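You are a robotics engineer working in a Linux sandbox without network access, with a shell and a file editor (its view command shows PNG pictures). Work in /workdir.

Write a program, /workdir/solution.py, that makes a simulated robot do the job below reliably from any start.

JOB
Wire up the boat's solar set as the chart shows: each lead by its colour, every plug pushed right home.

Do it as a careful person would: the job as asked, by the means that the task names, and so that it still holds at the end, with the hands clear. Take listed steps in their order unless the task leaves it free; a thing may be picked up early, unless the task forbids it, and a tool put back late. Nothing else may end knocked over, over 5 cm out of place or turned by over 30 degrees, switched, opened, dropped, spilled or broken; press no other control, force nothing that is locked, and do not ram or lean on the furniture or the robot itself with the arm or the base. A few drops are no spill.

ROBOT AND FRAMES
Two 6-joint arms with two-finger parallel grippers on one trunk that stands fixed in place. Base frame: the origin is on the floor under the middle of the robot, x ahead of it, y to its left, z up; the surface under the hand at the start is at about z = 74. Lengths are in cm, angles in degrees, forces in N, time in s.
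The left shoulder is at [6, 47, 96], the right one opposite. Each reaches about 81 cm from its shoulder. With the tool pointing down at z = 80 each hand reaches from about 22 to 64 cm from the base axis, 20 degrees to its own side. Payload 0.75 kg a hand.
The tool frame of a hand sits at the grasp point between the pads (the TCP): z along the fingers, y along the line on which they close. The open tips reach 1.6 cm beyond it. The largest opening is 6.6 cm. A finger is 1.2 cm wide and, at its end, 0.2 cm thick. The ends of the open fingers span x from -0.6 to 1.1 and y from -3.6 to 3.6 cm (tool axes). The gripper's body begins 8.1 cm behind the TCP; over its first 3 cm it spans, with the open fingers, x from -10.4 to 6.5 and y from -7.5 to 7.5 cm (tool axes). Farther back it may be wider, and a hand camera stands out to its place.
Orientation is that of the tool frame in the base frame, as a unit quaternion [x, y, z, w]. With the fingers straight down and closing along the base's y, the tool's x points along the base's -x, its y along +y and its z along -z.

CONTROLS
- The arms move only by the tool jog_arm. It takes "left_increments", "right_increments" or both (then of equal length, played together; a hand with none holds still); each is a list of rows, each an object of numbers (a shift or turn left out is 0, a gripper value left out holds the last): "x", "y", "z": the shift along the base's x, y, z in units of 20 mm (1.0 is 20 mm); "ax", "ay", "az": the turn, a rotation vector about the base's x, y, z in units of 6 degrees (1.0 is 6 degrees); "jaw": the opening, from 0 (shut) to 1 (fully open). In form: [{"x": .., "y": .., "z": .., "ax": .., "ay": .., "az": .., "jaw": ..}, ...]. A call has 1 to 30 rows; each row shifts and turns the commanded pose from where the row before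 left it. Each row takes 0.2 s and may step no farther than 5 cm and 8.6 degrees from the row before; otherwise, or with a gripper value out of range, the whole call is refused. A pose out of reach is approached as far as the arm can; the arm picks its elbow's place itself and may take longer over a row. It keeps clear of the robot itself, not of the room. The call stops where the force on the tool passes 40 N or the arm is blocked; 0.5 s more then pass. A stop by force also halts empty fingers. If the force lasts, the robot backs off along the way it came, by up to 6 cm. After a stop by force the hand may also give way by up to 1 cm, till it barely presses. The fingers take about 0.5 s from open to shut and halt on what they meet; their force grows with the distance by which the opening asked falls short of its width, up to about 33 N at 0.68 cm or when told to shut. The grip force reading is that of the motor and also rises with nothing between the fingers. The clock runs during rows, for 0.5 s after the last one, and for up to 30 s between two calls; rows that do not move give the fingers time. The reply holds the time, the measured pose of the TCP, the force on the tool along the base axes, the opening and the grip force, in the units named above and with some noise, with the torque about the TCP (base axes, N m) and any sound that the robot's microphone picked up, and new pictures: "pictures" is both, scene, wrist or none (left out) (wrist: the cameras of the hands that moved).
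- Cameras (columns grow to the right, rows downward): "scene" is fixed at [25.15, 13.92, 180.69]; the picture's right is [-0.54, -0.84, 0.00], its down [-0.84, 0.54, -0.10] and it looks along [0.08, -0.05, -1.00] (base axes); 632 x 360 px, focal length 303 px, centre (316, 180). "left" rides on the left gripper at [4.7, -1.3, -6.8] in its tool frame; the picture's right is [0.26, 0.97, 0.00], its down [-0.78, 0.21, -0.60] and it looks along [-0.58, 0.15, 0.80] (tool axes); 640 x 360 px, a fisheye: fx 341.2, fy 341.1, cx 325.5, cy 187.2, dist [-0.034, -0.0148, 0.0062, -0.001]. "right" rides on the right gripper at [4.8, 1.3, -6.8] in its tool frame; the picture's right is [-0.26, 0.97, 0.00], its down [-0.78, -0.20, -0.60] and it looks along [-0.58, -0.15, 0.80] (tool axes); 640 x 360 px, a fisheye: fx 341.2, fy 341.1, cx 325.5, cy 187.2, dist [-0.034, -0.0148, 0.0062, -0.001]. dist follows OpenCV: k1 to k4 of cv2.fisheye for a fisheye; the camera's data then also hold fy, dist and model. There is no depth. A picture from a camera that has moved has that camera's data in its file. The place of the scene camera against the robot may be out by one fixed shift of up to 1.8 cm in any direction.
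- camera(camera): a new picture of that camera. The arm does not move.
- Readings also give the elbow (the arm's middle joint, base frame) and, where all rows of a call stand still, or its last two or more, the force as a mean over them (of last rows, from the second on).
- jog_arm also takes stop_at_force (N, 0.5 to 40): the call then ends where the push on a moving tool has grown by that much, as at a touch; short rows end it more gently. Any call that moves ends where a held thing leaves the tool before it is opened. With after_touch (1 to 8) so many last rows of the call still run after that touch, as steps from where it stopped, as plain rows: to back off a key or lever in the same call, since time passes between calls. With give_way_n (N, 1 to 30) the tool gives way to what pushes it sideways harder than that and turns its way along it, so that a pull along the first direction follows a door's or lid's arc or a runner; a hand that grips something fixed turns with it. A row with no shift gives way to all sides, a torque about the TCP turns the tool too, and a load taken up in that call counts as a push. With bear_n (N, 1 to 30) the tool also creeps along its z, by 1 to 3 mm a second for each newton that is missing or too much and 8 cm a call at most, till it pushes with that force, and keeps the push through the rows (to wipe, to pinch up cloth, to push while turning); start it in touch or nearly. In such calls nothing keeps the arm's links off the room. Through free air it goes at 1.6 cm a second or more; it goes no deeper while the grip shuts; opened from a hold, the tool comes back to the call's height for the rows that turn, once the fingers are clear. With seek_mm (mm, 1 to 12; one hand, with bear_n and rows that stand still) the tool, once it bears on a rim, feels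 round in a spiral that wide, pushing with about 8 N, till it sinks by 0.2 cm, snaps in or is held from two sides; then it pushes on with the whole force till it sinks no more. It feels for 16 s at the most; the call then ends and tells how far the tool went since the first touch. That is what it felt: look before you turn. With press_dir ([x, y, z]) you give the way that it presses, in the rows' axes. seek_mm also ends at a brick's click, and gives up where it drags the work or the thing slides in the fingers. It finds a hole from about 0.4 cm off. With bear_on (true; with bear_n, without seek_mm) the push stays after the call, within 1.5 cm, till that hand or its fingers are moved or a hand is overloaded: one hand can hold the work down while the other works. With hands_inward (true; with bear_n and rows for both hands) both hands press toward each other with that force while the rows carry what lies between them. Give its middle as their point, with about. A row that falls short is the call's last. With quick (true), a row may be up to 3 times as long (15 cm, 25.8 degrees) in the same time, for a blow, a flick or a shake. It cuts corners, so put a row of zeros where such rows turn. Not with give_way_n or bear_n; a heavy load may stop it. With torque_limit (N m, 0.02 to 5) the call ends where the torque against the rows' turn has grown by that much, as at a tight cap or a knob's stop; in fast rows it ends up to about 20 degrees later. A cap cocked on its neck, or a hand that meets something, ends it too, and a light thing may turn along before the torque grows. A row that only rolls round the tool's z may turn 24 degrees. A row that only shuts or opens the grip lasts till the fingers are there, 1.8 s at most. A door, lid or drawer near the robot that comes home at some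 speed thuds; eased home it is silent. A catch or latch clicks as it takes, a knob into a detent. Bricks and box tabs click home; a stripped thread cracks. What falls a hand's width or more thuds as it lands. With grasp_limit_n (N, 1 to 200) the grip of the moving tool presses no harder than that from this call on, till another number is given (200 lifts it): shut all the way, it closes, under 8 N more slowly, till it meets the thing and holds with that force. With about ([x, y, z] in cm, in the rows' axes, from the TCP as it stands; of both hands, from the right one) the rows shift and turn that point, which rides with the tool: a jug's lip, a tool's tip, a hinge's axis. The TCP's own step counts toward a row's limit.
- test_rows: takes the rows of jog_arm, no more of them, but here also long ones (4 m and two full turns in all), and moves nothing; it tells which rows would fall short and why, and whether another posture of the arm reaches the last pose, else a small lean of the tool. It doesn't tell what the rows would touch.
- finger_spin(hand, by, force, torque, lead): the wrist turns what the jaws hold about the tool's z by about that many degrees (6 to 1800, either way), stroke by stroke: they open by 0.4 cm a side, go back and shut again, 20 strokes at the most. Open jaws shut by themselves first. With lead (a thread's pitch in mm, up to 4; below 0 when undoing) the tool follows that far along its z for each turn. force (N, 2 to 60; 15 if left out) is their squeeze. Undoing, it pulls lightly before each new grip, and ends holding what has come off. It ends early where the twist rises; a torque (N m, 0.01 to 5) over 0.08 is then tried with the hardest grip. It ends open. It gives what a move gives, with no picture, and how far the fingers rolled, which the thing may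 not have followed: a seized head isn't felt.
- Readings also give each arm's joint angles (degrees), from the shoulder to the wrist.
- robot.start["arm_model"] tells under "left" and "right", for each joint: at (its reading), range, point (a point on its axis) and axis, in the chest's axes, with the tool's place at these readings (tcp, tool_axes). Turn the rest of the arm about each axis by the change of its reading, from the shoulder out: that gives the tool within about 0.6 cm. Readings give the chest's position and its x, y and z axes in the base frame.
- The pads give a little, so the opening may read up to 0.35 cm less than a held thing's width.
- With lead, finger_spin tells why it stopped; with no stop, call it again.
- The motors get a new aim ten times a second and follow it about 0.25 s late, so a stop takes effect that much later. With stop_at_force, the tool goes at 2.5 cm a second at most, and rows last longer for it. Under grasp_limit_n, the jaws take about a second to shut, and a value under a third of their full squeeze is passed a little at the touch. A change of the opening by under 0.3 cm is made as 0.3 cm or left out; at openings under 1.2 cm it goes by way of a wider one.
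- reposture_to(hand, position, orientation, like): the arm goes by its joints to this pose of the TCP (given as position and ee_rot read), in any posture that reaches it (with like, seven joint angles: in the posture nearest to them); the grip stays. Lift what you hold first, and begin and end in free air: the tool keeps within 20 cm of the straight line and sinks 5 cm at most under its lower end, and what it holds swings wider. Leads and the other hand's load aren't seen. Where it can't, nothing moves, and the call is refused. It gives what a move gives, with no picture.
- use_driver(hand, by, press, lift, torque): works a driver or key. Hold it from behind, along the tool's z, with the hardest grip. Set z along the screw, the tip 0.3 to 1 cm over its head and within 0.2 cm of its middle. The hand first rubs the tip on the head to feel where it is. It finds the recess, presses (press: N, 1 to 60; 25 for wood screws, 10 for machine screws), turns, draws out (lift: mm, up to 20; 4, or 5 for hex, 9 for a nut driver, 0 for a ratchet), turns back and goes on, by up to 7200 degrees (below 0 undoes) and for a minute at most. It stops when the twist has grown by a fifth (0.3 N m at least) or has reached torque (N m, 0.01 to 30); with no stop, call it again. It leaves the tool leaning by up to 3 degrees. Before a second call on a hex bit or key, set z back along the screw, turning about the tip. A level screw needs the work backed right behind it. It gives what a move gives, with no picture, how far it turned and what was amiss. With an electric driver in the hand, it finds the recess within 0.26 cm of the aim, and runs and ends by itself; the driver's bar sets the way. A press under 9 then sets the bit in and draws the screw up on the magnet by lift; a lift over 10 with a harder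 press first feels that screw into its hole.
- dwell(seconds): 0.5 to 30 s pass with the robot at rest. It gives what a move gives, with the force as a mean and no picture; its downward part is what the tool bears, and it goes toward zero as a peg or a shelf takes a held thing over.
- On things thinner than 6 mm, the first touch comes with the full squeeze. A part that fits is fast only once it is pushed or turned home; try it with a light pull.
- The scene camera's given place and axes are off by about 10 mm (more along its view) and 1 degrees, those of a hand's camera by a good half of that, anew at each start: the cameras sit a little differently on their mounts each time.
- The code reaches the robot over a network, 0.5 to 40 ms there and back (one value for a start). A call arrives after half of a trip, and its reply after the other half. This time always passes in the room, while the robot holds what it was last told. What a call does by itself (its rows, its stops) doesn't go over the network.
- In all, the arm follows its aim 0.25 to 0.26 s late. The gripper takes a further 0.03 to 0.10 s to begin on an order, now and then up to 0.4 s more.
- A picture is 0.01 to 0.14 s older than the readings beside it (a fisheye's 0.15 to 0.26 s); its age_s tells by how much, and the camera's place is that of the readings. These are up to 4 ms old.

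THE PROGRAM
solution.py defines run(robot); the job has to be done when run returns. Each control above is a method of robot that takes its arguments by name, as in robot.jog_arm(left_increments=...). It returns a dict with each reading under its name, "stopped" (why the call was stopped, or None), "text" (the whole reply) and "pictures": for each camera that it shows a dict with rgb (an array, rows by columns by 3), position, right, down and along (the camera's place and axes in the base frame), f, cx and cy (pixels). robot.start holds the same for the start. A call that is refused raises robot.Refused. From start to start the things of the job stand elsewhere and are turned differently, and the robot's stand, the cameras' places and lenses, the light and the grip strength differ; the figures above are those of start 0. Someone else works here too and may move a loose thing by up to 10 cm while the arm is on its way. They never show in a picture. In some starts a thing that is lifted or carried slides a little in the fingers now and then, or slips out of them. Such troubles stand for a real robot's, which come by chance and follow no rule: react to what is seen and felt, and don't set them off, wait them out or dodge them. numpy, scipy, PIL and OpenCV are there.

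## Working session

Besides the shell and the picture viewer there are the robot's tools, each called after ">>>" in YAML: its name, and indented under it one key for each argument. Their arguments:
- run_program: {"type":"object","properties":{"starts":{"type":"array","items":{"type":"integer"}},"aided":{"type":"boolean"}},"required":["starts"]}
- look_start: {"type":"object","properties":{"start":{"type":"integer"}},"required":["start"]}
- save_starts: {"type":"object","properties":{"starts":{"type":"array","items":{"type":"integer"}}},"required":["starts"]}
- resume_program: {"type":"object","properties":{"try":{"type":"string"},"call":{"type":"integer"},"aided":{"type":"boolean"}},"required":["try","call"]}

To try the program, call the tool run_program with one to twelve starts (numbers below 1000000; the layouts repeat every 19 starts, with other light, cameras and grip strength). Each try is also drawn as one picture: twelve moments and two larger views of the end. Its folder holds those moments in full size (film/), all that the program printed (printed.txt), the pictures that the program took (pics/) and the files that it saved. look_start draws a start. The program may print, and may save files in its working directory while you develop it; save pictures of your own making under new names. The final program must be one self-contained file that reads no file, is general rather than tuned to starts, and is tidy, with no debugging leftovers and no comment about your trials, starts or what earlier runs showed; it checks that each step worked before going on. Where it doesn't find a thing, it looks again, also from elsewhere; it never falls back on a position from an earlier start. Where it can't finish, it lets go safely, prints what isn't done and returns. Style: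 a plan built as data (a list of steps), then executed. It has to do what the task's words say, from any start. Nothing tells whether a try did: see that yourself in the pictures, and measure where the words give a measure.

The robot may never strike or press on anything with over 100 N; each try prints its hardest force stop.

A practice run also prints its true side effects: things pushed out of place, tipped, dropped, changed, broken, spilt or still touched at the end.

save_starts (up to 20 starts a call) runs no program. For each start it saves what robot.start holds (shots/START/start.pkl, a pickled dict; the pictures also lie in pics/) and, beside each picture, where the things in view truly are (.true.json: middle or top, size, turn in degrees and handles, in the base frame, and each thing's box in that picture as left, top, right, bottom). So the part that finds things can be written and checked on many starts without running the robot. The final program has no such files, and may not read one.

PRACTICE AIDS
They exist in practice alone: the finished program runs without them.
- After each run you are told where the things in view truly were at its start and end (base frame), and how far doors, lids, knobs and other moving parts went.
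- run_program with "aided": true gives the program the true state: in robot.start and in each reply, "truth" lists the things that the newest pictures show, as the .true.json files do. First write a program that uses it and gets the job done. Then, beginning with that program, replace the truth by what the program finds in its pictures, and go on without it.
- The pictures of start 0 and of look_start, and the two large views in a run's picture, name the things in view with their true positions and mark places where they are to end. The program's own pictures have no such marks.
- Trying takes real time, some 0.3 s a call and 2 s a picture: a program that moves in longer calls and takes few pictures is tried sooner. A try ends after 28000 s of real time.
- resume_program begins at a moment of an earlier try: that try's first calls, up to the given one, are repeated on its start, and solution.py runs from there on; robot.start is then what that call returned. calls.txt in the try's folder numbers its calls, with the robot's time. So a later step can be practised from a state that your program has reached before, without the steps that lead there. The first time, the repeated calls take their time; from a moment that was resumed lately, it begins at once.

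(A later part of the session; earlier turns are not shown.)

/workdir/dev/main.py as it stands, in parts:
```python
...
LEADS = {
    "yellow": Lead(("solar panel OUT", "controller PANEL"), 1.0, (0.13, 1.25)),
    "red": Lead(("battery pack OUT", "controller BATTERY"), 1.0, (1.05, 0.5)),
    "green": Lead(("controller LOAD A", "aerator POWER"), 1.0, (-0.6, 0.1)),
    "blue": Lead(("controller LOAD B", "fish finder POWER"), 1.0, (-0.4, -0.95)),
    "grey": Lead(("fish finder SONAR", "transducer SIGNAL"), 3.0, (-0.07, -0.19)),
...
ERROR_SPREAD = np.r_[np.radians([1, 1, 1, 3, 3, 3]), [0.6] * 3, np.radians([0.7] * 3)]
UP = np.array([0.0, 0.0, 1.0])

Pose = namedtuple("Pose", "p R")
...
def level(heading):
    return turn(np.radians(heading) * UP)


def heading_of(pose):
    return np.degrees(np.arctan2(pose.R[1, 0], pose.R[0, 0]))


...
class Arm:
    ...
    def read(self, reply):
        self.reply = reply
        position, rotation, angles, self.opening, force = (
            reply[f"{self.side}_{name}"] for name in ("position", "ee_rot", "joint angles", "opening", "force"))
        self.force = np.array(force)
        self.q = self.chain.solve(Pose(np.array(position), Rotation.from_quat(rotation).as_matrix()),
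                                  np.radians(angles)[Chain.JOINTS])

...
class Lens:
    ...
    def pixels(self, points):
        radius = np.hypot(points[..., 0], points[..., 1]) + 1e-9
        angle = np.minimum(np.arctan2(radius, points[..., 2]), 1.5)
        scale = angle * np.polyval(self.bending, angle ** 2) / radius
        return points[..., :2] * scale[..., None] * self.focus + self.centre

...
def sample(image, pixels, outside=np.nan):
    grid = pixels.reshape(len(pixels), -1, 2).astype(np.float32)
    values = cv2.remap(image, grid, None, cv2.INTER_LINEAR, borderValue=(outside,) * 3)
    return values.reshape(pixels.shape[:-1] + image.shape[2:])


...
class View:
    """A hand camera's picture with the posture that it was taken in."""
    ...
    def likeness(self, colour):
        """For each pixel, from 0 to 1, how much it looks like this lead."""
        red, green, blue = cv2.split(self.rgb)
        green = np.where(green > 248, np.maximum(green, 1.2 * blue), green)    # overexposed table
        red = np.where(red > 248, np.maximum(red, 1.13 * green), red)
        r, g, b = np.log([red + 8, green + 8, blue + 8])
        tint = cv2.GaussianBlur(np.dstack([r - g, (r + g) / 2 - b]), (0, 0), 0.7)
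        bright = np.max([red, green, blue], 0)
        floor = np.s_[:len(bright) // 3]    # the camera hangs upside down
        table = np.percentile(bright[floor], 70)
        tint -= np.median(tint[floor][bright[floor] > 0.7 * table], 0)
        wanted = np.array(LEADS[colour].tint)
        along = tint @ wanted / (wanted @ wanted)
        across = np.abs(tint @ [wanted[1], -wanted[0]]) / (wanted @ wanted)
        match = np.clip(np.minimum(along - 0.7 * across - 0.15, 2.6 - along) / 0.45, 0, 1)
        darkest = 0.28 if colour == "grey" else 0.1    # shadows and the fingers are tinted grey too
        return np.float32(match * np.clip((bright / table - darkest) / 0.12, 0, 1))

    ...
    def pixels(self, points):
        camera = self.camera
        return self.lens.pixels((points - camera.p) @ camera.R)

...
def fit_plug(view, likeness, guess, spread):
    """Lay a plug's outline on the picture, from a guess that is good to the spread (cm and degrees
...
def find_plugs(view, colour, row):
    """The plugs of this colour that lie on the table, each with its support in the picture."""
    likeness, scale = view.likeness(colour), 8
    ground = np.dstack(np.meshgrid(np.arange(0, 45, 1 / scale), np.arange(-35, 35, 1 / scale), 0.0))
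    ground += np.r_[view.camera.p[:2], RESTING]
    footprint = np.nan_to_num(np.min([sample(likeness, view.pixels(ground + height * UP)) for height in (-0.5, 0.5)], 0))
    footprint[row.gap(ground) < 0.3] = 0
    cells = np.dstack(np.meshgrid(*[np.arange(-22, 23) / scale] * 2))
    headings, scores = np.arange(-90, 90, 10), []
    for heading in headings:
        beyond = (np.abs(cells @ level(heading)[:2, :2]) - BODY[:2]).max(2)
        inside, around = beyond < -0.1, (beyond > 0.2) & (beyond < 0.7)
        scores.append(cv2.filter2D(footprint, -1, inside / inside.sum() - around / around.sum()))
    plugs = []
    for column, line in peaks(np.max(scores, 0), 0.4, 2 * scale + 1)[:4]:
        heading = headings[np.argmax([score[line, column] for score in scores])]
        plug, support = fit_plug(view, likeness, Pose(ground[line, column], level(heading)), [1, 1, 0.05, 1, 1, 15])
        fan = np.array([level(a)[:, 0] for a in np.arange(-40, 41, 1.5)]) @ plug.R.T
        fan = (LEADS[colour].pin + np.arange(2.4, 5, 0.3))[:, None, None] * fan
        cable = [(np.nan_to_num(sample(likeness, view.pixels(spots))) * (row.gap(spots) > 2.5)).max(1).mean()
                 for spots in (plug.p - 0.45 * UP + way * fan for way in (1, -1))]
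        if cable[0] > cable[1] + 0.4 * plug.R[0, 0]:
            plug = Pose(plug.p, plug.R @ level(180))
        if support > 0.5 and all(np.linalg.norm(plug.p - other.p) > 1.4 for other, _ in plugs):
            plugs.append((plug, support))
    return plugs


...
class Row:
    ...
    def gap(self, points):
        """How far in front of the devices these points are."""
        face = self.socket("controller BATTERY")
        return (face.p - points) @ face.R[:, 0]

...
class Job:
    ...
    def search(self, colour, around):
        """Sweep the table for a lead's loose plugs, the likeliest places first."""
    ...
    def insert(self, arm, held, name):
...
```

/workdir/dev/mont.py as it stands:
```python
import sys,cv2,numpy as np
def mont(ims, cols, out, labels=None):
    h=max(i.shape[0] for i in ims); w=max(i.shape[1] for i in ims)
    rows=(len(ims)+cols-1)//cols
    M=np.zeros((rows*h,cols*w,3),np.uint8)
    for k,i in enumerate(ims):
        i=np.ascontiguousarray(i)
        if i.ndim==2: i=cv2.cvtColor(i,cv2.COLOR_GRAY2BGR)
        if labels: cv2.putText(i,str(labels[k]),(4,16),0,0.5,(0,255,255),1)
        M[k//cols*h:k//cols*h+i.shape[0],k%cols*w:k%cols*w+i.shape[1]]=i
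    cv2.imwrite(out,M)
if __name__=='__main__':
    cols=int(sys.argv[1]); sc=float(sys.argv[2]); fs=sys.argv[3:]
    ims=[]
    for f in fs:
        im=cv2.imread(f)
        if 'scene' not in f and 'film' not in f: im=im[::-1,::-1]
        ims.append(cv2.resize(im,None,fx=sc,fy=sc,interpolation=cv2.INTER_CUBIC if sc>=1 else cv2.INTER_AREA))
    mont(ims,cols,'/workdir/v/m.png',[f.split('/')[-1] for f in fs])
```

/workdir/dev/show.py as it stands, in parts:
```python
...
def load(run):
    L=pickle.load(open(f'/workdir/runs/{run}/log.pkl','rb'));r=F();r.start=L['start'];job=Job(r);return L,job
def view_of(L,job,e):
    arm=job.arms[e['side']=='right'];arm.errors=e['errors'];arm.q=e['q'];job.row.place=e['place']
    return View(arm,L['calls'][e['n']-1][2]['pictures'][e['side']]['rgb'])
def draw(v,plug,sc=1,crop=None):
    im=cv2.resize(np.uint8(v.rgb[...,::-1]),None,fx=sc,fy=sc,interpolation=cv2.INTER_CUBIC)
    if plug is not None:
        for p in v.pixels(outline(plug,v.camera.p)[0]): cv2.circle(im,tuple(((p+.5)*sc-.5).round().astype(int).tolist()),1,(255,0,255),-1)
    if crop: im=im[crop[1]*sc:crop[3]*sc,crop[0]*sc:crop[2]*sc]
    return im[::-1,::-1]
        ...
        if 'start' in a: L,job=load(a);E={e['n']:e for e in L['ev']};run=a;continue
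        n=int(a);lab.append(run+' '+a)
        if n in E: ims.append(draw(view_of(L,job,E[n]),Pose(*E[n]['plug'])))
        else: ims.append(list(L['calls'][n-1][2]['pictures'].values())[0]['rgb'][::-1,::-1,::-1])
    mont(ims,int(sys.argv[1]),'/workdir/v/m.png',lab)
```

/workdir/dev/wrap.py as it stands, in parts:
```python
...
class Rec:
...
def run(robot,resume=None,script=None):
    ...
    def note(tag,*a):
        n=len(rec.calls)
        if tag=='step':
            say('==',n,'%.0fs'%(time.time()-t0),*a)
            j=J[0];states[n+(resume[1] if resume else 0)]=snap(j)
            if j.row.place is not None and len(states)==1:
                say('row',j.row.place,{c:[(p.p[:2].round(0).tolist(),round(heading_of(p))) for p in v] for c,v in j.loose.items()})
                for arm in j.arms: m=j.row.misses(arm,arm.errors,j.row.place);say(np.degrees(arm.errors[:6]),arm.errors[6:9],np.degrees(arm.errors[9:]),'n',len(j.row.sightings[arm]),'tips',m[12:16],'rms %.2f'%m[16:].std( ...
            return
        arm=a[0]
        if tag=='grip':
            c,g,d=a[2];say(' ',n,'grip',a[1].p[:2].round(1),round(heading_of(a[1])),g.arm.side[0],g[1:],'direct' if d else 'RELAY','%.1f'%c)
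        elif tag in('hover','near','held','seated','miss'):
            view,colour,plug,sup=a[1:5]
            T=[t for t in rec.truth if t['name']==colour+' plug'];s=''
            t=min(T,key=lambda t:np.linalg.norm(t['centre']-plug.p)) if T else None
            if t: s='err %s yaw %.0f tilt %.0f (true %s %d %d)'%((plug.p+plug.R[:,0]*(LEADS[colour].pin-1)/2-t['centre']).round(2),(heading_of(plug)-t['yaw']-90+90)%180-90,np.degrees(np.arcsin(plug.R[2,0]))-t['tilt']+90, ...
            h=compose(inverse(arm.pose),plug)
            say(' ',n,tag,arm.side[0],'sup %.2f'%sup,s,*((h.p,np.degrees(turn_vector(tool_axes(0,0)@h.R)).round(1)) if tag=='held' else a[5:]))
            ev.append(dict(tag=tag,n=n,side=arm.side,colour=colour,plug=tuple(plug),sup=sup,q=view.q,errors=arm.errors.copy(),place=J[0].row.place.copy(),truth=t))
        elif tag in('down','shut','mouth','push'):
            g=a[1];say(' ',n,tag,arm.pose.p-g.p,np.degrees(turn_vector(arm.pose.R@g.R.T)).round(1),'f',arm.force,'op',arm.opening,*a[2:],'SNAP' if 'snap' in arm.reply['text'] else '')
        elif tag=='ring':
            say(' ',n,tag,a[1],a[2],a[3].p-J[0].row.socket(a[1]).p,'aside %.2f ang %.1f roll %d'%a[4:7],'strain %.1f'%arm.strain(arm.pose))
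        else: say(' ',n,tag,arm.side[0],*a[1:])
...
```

View /workdir/v/m.png

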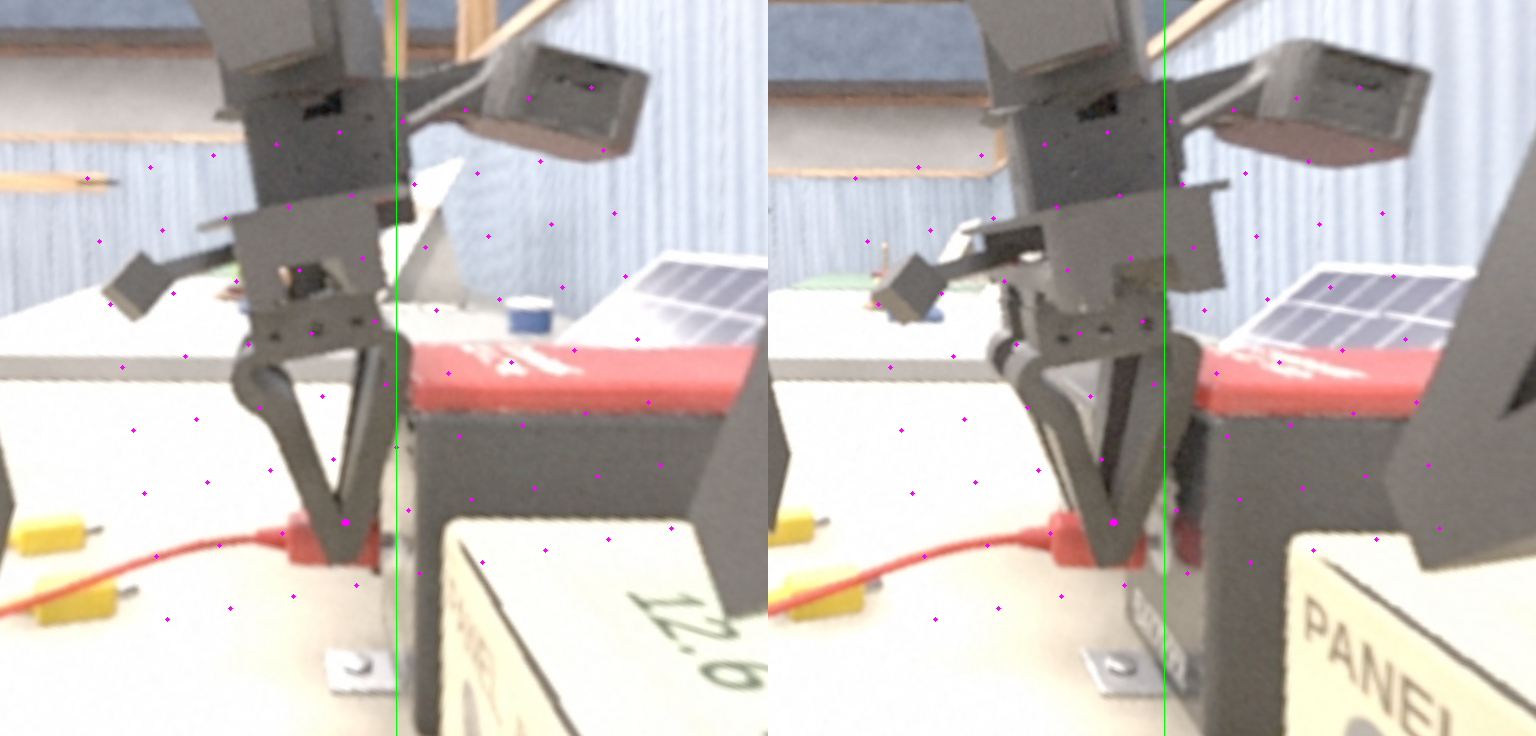

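```bash
cd /workdir && python3 - <<'E'
s=open('dev/show.py').read()
s=s.replace("        n=int(a);lab","        n=int(a)\n        while not L['calls'][n-1][2].get('pictures'): n-=1\n        a=str(n);lab")
open('dev/show.py','w').write(s)
E
python3 dev/show.py 2 013_start5 29 69 44 013_start13 169 313 318
```

```text
(no output)
```

View /workdir/v/m.png

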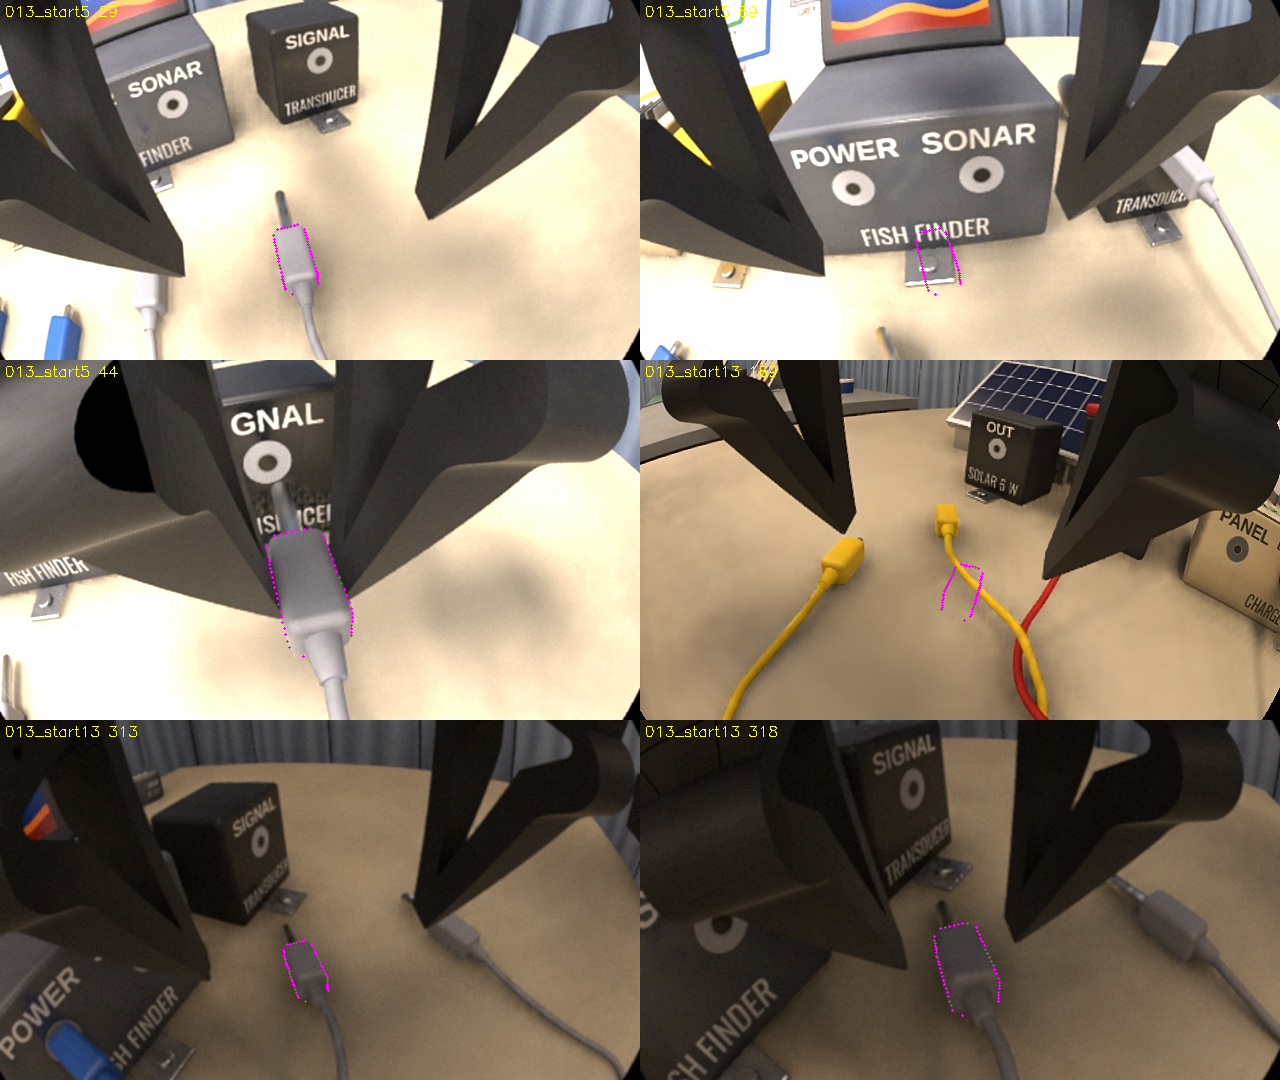

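```bash
cd /workdir && cat > dev/summ.py <<'E'
import sys,re,numpy as np
for run in sys.argv[1:]:
    T=open(f'/workdir/runs/{run}/notes.txt').read().split('\n');g=lambda tag:[l for l in T if re.match(r'\s+\d+ '+tag+' ',l)]
    sup=lambda tag:sorted(float(re.search(r'sup (\S+)',l)[1]) for l in g(tag))
    vec=lambda l:np.array(re.findall(r'\[([^\]]*)\]',l)[0].split(),float)
    print('##',run,'snapF',[l.split()[-2] for l in T if 'SNAP' in l],'miss',len(g('miss')),'search',len(g('search')),'noring',sum(' False ' in l for l in g('ring')),'/',len(g('ring')))
    print('   min sup near',sup('near')[:2],'held',sup('held')[:2],'seated',sup('seated')[:2],'down',np.abs([vec(l) for l in g('down')]).max(0),'mouth',np.abs([vec(l) for l in g('mouth')]).max(0),'out',[round(float(re.findall(r'\[([^\]]*)\]',l)[-1].split()[0]),1) for l in g('seated')])
    for l in T:
        if re.search('!!|PRINT|RELAY| lay ',l): print('  ',l[:170])
E
python3 dev/summ.py 013_start4 013_start5 013_start15 013_start13; sed -n '/secure/,$p' runs/013_start15/notes.txt | cut -c1-150 | head -24; grep -E "^  (32[0-9]|33[0-9]|34[0-5]) " runs/013_start13/notes.txt | cut -c1-150
```

```text
## 013_start4 snapF ['20', '16', '16', '20', '16', '16', '20', '16', '20', '16'] miss 3 search 3 noring 0 / 10
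   min sup near [0.88, 0.96] held [0.56, 0.62] seated [0.54, 0.56] down [0.21 0.23 0.11] mouth [0.09 0.09 0.11] out [-0.1, -0.1, 0.0, -0.0, -0.1, 0.1, 0.0, 0.0, 0.2, 0.3]
## 013_start5 snapF ['16', '12', '16', '16', '16', '16', '16', '16', '16', '12'] miss 5 search 1 noring 0 / 14
   min sup near [0.92, 0.94] held [0.72, 0.72] seated [0.42, 0.62] down [0.07 0.08 0.09] mouth [0.09 0.11 0.07] out [-0.2, -0.1, 0.1, 0.0, 0.1, -0.1, -0.0, -0.3, 0.2, 0.1]
   PRINT 348 red plug to battery pack OUT: the plug does not click in
     348 lay l [43.51 28.86 74.74]
## 013_start15 snapF ['16', '16', '16', '16', '20', '20', '20', '16', '16', '16'] miss 2 search 0 noring 0 / 10
   min sup near [0.84, 0.96] held [0.5, 0.58] seated [0.52, 0.54] down [0.13 0.21 0.22] mouth [0.11 0.14 0.09] out [-0.0, -0.0, 0.0, -0.1, -0.1, -0.0, 0.0, -0.0, 0.3, -0.1]
## 013_start13 snapF ['16', '20', '16', '16', '16', '20', '20', '16', '16', '12'] miss 4 search 0 noring 3 / 11
   min sup near [0.7, 0.78] held [0.6, 0.71] seated [0.6, 0.62] down [0.17 0.16 0.22] mouth [0.1  0.13 0.13] out [-0.1, 0.1, -0.0, 0.0, 0.1, 0.1, -0.0, 0.0, -0.1, -0.1]
== 377 1070s secure ['solar panel OUT']
  379 seated l sup 1.00 err [ 0.18  0.08 -0.03] yaw 0 tilt 1 (true [53.5, 40.5, 78.5] 0 -1) [-0.    0.04 -0.01]
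  383 shut [-0.03 -0.01 -0.04] [0.  0.1 0. ] f [-7.2  1.8  2.6] op 1.39 
  384 push [ 0.02 -0.01 -0.04] [-0.1  1.   0.3] f [-19.7   2.6   5.6] op 1.39 8 
  385 push [ 0.05  0.01 -0.05] [-0.3  1.5  0.6] f [-25.7   1.2   3.2] op 1.39 16 
== 388 1102s secure ['battery pack OUT']
  391 seated l sup 0.98 err [ 0.18  0.11 -0.12] yaw 0 tilt 1 (true [53.5, 29.2, 78.6] 0 -1) [-0.04  0.03 -0.  ]
  395 shut [ 0.12 -0.02 -0.03] [ 0.   0.  -0.1] f [-6.7  0.8  3.2] op 1.39 
  396 push [ 0.09 -0.03 -0.03] [ 0.5  0.2 -0.4] f [-16.7   3.7   3.9] op 1.39 8 
  397 push [ 0.12 -0.03 -0.04] [ 0.8  0.8 -0.4] f [-25.7   3.4   3.1] op 1.39 16 
== 400 1131s secure ['controller PANEL']
  403 seated l sup 1.00 err [ 0.27  0.1  -0.02] yaw 0 tilt 0 (true [53.5, 18.5, 78.5] 0 0) [ 0.01  0.02 -0.  ]
  407 shut [ 0.25 -0.03  0.26] [-0.3 -0.6 -0.4] f [-4.3  0.8  4.3] op 1.39 
  408 push [ 0.28 -0.06  0.25] [ 0.1 -0.2 -0.7] f [-16.    4.5   4.6] op 1.39 8 
  409 push [ 0.32 -0.07  0.22] [ 0.4  0.1 -1. ] f [-26.3   5.2   6.3] op 1.39 16 
== 412 1160s secure ['controller BATTERY']
  415 seated l sup 1.00 err [ 0.22  0.07 -0.03] yaw 0 tilt -1 (true [53.5, 13.0, 78.5] 0 1) [-0.06 -0.01 -0.01]
  419 shut [-0.1  -0.02 -0.03] [ 0.2 -0.2 -0.6] f [-2.6  0.3  3.5] op 1.39 
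  420 push [-0.12 -0.06 -0.06] [ 0.4  0.1 -0.5] f [-16.    4.7   3.6] op 1.39 8 
  421 push [-0.09 -0.07 -0.1 ] [ 0.5  0.1 -0.6] f [-25.1   6.    3.6] op 1.39 16 
== 424 1183s secure ['controller LOAD A']
  427 seated l sup 0.92 err [ 0.23  0.11 -0.01] yaw 0 tilt -1 (true [53.5, 7.4, 78.5] 0 1) [-0.07  0.02  0.01]
  431 shut [ 0.15 -0.04  0.16] [-0.  -0.2  0.2] f [-7.3  4.9  2.8] op 1.39 
  432 push [ 0.1  -0.04  0.15] [-0.2  0.1 -0.2] f [-13.3   5.    2.2] op 1.39 8 
  322 down [0.04 0.01 0.1 ] [ 0.2 -0.1 -0.1] f [-2.  -1.   2.2] op 2.29 
  323 shut [ 0.09 -0.02  0.05] [ 0.4 -0.  -0.4] f [-2.4 -0.4  0.7] op 1.41 
  328 held r sup 0.80 err [ 0.1   0.13 -0.11] yaw 1 tilt 1 (true [44.3, -31.3, 78.7] -1 -10) [ 0.59 -0.02  0.99] [ 0.  26.9  0.1]
  328 ring fish finder SONAR True [-0.    0.01 -0.02] aside 0.28 ang 8.8 roll 0 strain 0.0
  330 held r sup 0.76 err [ 0.16  0.12 -0.1 ] yaw 1 tilt 1 (true [44.3, -31.5, 78.8] 0 -1) [ 0.55 -0.04  1.01] [-0.  27.   0.2]
  330 ring fish finder SONAR True [ 0.   -0.02 -0.02] aside 0.25 ang 0.4 roll 0 strain 3.3
  334 mouth [-0.03  0.06 -0.04] [ 0.1  0.1 -0. ] f [-3.  -0.5  2. ] op 1.41 
  335 push [-2.98 -0.05  0.04] [-0.1  0.   0.1] f [-2.6 -1.4  2.1] op 1.41 0 
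  336 push [-2.73  0.03 -0.03] [ 0.  -0.1 -0.4] f [-2.4 -2.   1.1] op 1.41 0 
  337 push [-2.54  0.05 -0.03] [ 0.  -0.1 -0.2] f [-3.8 -2.   0.3] op 1.41 0 
  338 push [-2.31  0.06 -0.03] [ 0.  -0.1 -0.4] f [-4.5 -0.8  2. ] op 1.41 0 
  339 push [-2.1   0.04 -0.03] [ 0.  -0.1 -0.4] f [-3.6 -2.1  1.6] op 1.41 0 
  340 push [-1.96  0.05 -0.03] [ 0.  -0.1 -0.4] f [-3.1 -1.3  0.6] op 1.41 0 
  341 push [-1.86  0.07 -0.01] [-0.1  0.  -0.4] f [-5.2 -1.8  1.4] op 1.41 0 
  342 push [-1.7   0.05 -0.02] [-0.3  0.2 -0.3] f [-9.9 -2.1  1.4] op 1.41 4 
  343 push [-1.5   0.03 -0.  ] [-0.4  0.1 -0.2] f [-6.  -1.2  2.8] op 1.41 4 
  344 push [-1.14  0.04 -0.01] [-0.2  0.  -0.2] f [-7.7 -1.5  1.5] op 1.41 4 
  345 push [-1.03  0.04 -0.04] [-0.4  0.2 -0.2] f [-11.6  -2.7   4.9] op 1.41 4 
```

```bash
cd /workdir && cat > dev/t_held.py <<'E'
import sys
sys.path.insert(0,'/workdir/dev')
from show import *
np.set_printoptions(suppress=True,linewidth=200,precision=2)
ims=[];lab=[]
for run in sys.argv[3:]:
  L,job=load(run);k=0
  for e in L['ev']:
    if e['tag']!=sys.argv[1] or e['colour']!=sys.argv[2]: continue
    k+=1
    if k>2: break
    v=view_of(L,job,e);lk=v.likeness(e['colour'])
    c=v.pixels(e['plug'][0]).astype(int);crop=(c[0]-55,max(c[1]-75,0),c[0]+55,max(c[1]-75,0)+150)
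    v.rgb=255*(v.rgb/255)**0.7
    a=draw(v,Pose(*e['plug']),2,crop);b=cv2.resize(np.uint8(255*lk[crop[1]:crop[3],crop[0]:crop[2]])[::-1,::-1],None,fx=2,fy=2)
    ims.append(np.vstack([a,cv2.cvtColor(b,cv2.COLOR_GRAY2BGR)]));lab.append('%s %d %.2f'%(run[9:],e['n'],e['sup']))
mont(ims,8,'v/m.png',lab)
E
python3 dev/t_held.py held grey 013_start4 013_start5 013_start15 013_start13
```

```text
(no output)
```

View /workdir/v/m.png

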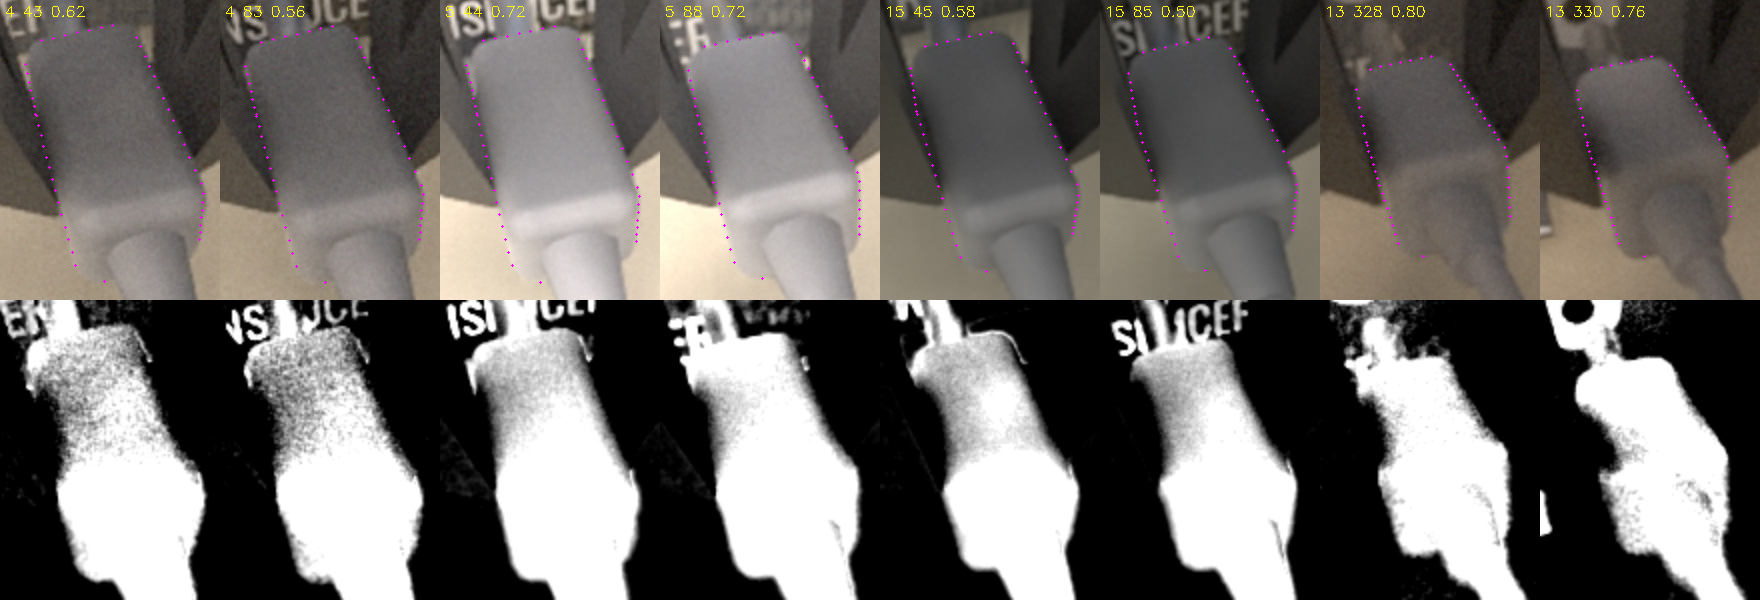

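```bash
cd /workdir && python3 - <<'E'
s=open('dev/main.py').read()
old=s[s.index("        fan = np.array([level(a)"):s.index("    return plugs\n")]
new='''        fan = np.array([level(a)[:, 0] for a in np.arange(-40, 41, 1.5)]) @ plug.R.T
        fan = (LEADS[colour].pin + np.arange(2.4, 5, 0.3))[:, None, None] * fan
        cable = [shown(plug.p - 0.45 * UP + way * fan).max(1).mean() for way in (1, -1)]
        if cable[0] > cable[1] + 0.4 * plug.R[0, 0]:
            plug = Pose(plug.p, plug.R @ level(180))
        sleeve = shown(plug.p - np.outer(np.linspace(1.9, 2.7, 5), plug.R[:, 0]))
        note('found', plug, support, sleeve.mean(), cable)
        if support > 0.5 and sleeve.mean() > 0.4 and all(np.linalg.norm(plug.p - other.p) > 1.4 for other, _ in plugs):
            plugs.append((plug, support))
'''
s=s.replace(old,new)
s=s.replace('''    plugs = []
    for column, line in peaks''','''
    def shown(points):
        return np.nan_to_num(sample(likeness, view.pixels(points))) * (row.gap(points) > 2.5)
    plugs = []
    for column, line in peaks''')
s=s.replace('''darkest = 0.28 if colour == "grey" else 0.1 ''','''darkest = GREY if colour == "grey" else 0.1 ''').replace('UP = np.array([0.0','GREY = 0.28\nUP = np.array([0.0')
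open('dev/main.py','w').write(s)
s=open('dev/wrap.py').read()
s=s.replace("        n=len(rec.calls)\n","        n=len(rec.calls)\n        if tag=='found': return\n")
open('dev/wrap.py','w').write(s)
E
cat > dev/t_det.py <<'E'
import sys,time
sys.path.insert(0,'/workdir/dev')
from show import *
import main
np.set_printoptions(suppress=True,linewidth=200,precision=1)
def looks(run):
    L,job=load(run);E={e['n']:e for e in L['ev']};A={a.side:a for a in job.arms}
    for n,(name,kw,r) in enumerate(L['calls'],1):
        if name=='jog_arm':
            for s in A: A[s].read(r)
        if name!='camera' or (n in E and E[n]['tag'] in('held','near','seated')): continue
        side=kw['camera'];e=min((e for e in L['ev'] if e['side']==side),key=lambda e:abs(e['n']-n));a=A[side];a.errors=e['errors'];job.row.place=e['place']
        yield n,job,View(a,r['pictures'][side]['rgb']),r['truth']
if __name__=='__main__':
  cols=sys.argv[1].split(',');gates=[float(x) for x in sys.argv[2].split(',')]
  for g in gates:
    main.GREY=g;tp=0;fp=[];rej=[];rev=[]
    for run in sys.argv[3:]:
      for n,job,v,T in looks(run):
        for c in cols:
            rec=[];main.note=lambda *a:rec.append(a[1:]);F=find_plugs(v,c,job.row)
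            tr=[t for t in T if t['name']==c+' plug' and t['centre'][2]<77]
            hit=lambda p:[t for t in tr if np.linalg.norm((p.p+p.R[:,0]*(LEADS[c].pin-1)/2-t['centre'])[:2])<2.3]
            for p,s in F:
                if hit(p):
                    tp+=1
                    if abs((heading_of(p)-hit(p)[0]['yaw']-90+180)%360-180)>30: rev.append((run[4:],n,c,round(heading_of(p)),hit(p)[0]['yaw']+90))
                else: fp.append((run[4:],n,c,p.p[:2].round(0).tolist(),round(float(s),2)))
            rej+=[(run[4:],n,c,round(float(sl),1)) for p,s,sl,cb in rec if s>0.5 and sl<=0.4 and hit(p)]
    print('gate',g,'tp',tp,'fp',fp,'\n  rev',rev,'\n  true but no sleeve',rej)
E
time python3 dev/t_det.py grey 0.28,0.2,0.14 009_start0 009_start9 013_start4 013_start5 013_start15 013_start13
cat > dev/t_held3.py <<'E'
import sys
sys.path.insert(0,'/workdir/dev')
from show import *
import main
np.set_printoptions(suppress=True,linewidth=200,precision=2)
D=[]
for run in sys.argv[1:]:
  L,job=load(run);D+=[(L,job,e) for e in L['ev'] if e['colour']=='grey' and e['tag'] in('held','near','seated')]
for g in(0.28,0.22,0.18,0.14,0.1):
  main.GREY=g
  for tag in('held','near','seated'):
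    S=[]
    for L,job,e in D:
      if e['tag']!=tag: continue
      v=view_of(L,job,e);S.append(fit_plug(v,v.likeness('grey'),Pose(*e['plug']),[.1,.04,.05,.5,.5,.5])[1])
    print(g,tag,np.sort(S))
E
python3 dev/t_held3.py 009_start0 009_start9 013_start4 013_start5 013_start15 013_start13
```

```text
gate 0.28 tp 72 fp [('start0', 17, 'grey', [35.0, -68.0], 0.55), ('start0', 379, 'grey', [49.0, -19.0], 0.52)] 
  rev [('start9', 230, 'grey', 144, -35.0), ('start9', 312, 'grey', 145, -35.0), ('start15', 8, 'grey', 120, 28.0)] 
  true but no sleeve [('start0', 19, 'grey', 0.4), ('start4', 16, 'grey', 0.0), ('start5', 8, 'grey', 0.0), ('start5', 27, 'grey', 0.0), ('start15', 17, 'grey', 0.0)]
gate 0.2 tp 71 fp [('start9', 17, 'grey', [30.0, -68.0], 0.6), ('start15', 17, 'grey', [30.0, -68.0], 0.6)] 
  rev [('start9', 230, 'grey', 144, -35.0), ('start9', 312, 'grey', 145, -35.0)] 
  true but no sleeve [('start0', 19, 'grey', 0.4), ('start4', 16, 'grey', 0.0), ('start5', 8, 'grey', 0.0), ('start5', 27, 'grey', 0.0), ('start15', 8, 'grey', 0.0), ('start15', 17, 'grey', 0.0)]
gate 0.14 tp 70 fp [('start9', 17, 'grey', [30.0, -68.0], 0.6), ('start9', 344, 'grey', [52.0, -23.0], 0.56), ('start15', 17, 'grey', [30.0, -68.0], 0.6)] 
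  rev [('start9', 230, 'grey', 144, -35.0)] 
  true but no sleeve [('start0', 19, 'grey', 0.4), ('start9', 312, 'grey', 0.1), ('start4', 16, 'grey', 0.0), ('start5', 8, 'grey', 0.0), ('start5', 27, 'grey', 0.0), ('start15', 8, 'grey', 0.0), ('start15', 17, 'grey', 0.0)]
0.28 held [0.52 0.58 0.6  0.62 0.62 0.72 0.74 0.74 0.76 0.78 0.8  0.8  0.86]
0.28 near [0.76 0.9  0.9  0.9  0.9  0.92 0.94 0.94 0.96 0.96 0.96 0.98]
0.28 seated [0.46 0.46 0.48 0.54 0.54 0.56 0.56 0.58 0.62 0.68 0.68 0.7 ]
0.22 held [0.68 0.7  0.7  0.72 0.72 0.72 0.74 0.76 0.78 0.82 0.86 0.88 0.9 ]
0.22 near [0.7  0.9  0.9  0.9  0.9  0.92 0.94 0.94 0.96 0.96 0.96 0.98]
0.22 seated [0.   0.22 0.34 0.44 0.44 0.44 0.54 0.54 0.62 0.64 0.68 0.68]
0.18 held [0.66 0.68 0.7  0.74 0.74 0.76 0.76 0.76 0.76 0.84 0.86 0.9  0.9 ]
0.18 near [0.7  0.9  0.9  0.9  0.9  0.92 0.94 0.94 0.96 0.96 0.96 0.98]
0.18 seated [0.   0.   0.04 0.16 0.32 0.42 0.44 0.56 0.6  0.62 0.66 0.66]
0.14 held [0.66 0.66 0.68 0.7  0.74 0.74 0.76 0.76 0.78 0.82 0.84 0.88 0.9 ]
0.14 near [0.7  0.9  0.9  0.9  0.9  0.92 0.94 0.94 0.96 0.96 0.96 0.98]
0.14 seated [0.   0.   0.02 0.02 0.02 0.28 0.42 0.44 0.56 0.62 0.62 0.66]
0.1 held [0.6  0.68 0.7  0.7  0.7  0.72 0.72 0.74 0.74 0.78 0.82 0.86 0.86]
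0.1 near [0.7  0.9  0.9  0.9  0.9  0.92 0.94 0.94 0.96 0.96 0.96 0.98]
0.1 seated [0.   0.   0.02 0.02 0.02 0.22 0.44 0.44 0.56 0.6  0.62 0.66]
real	1m21.122s
user	1m18.578s
sys	0m3.173s
```

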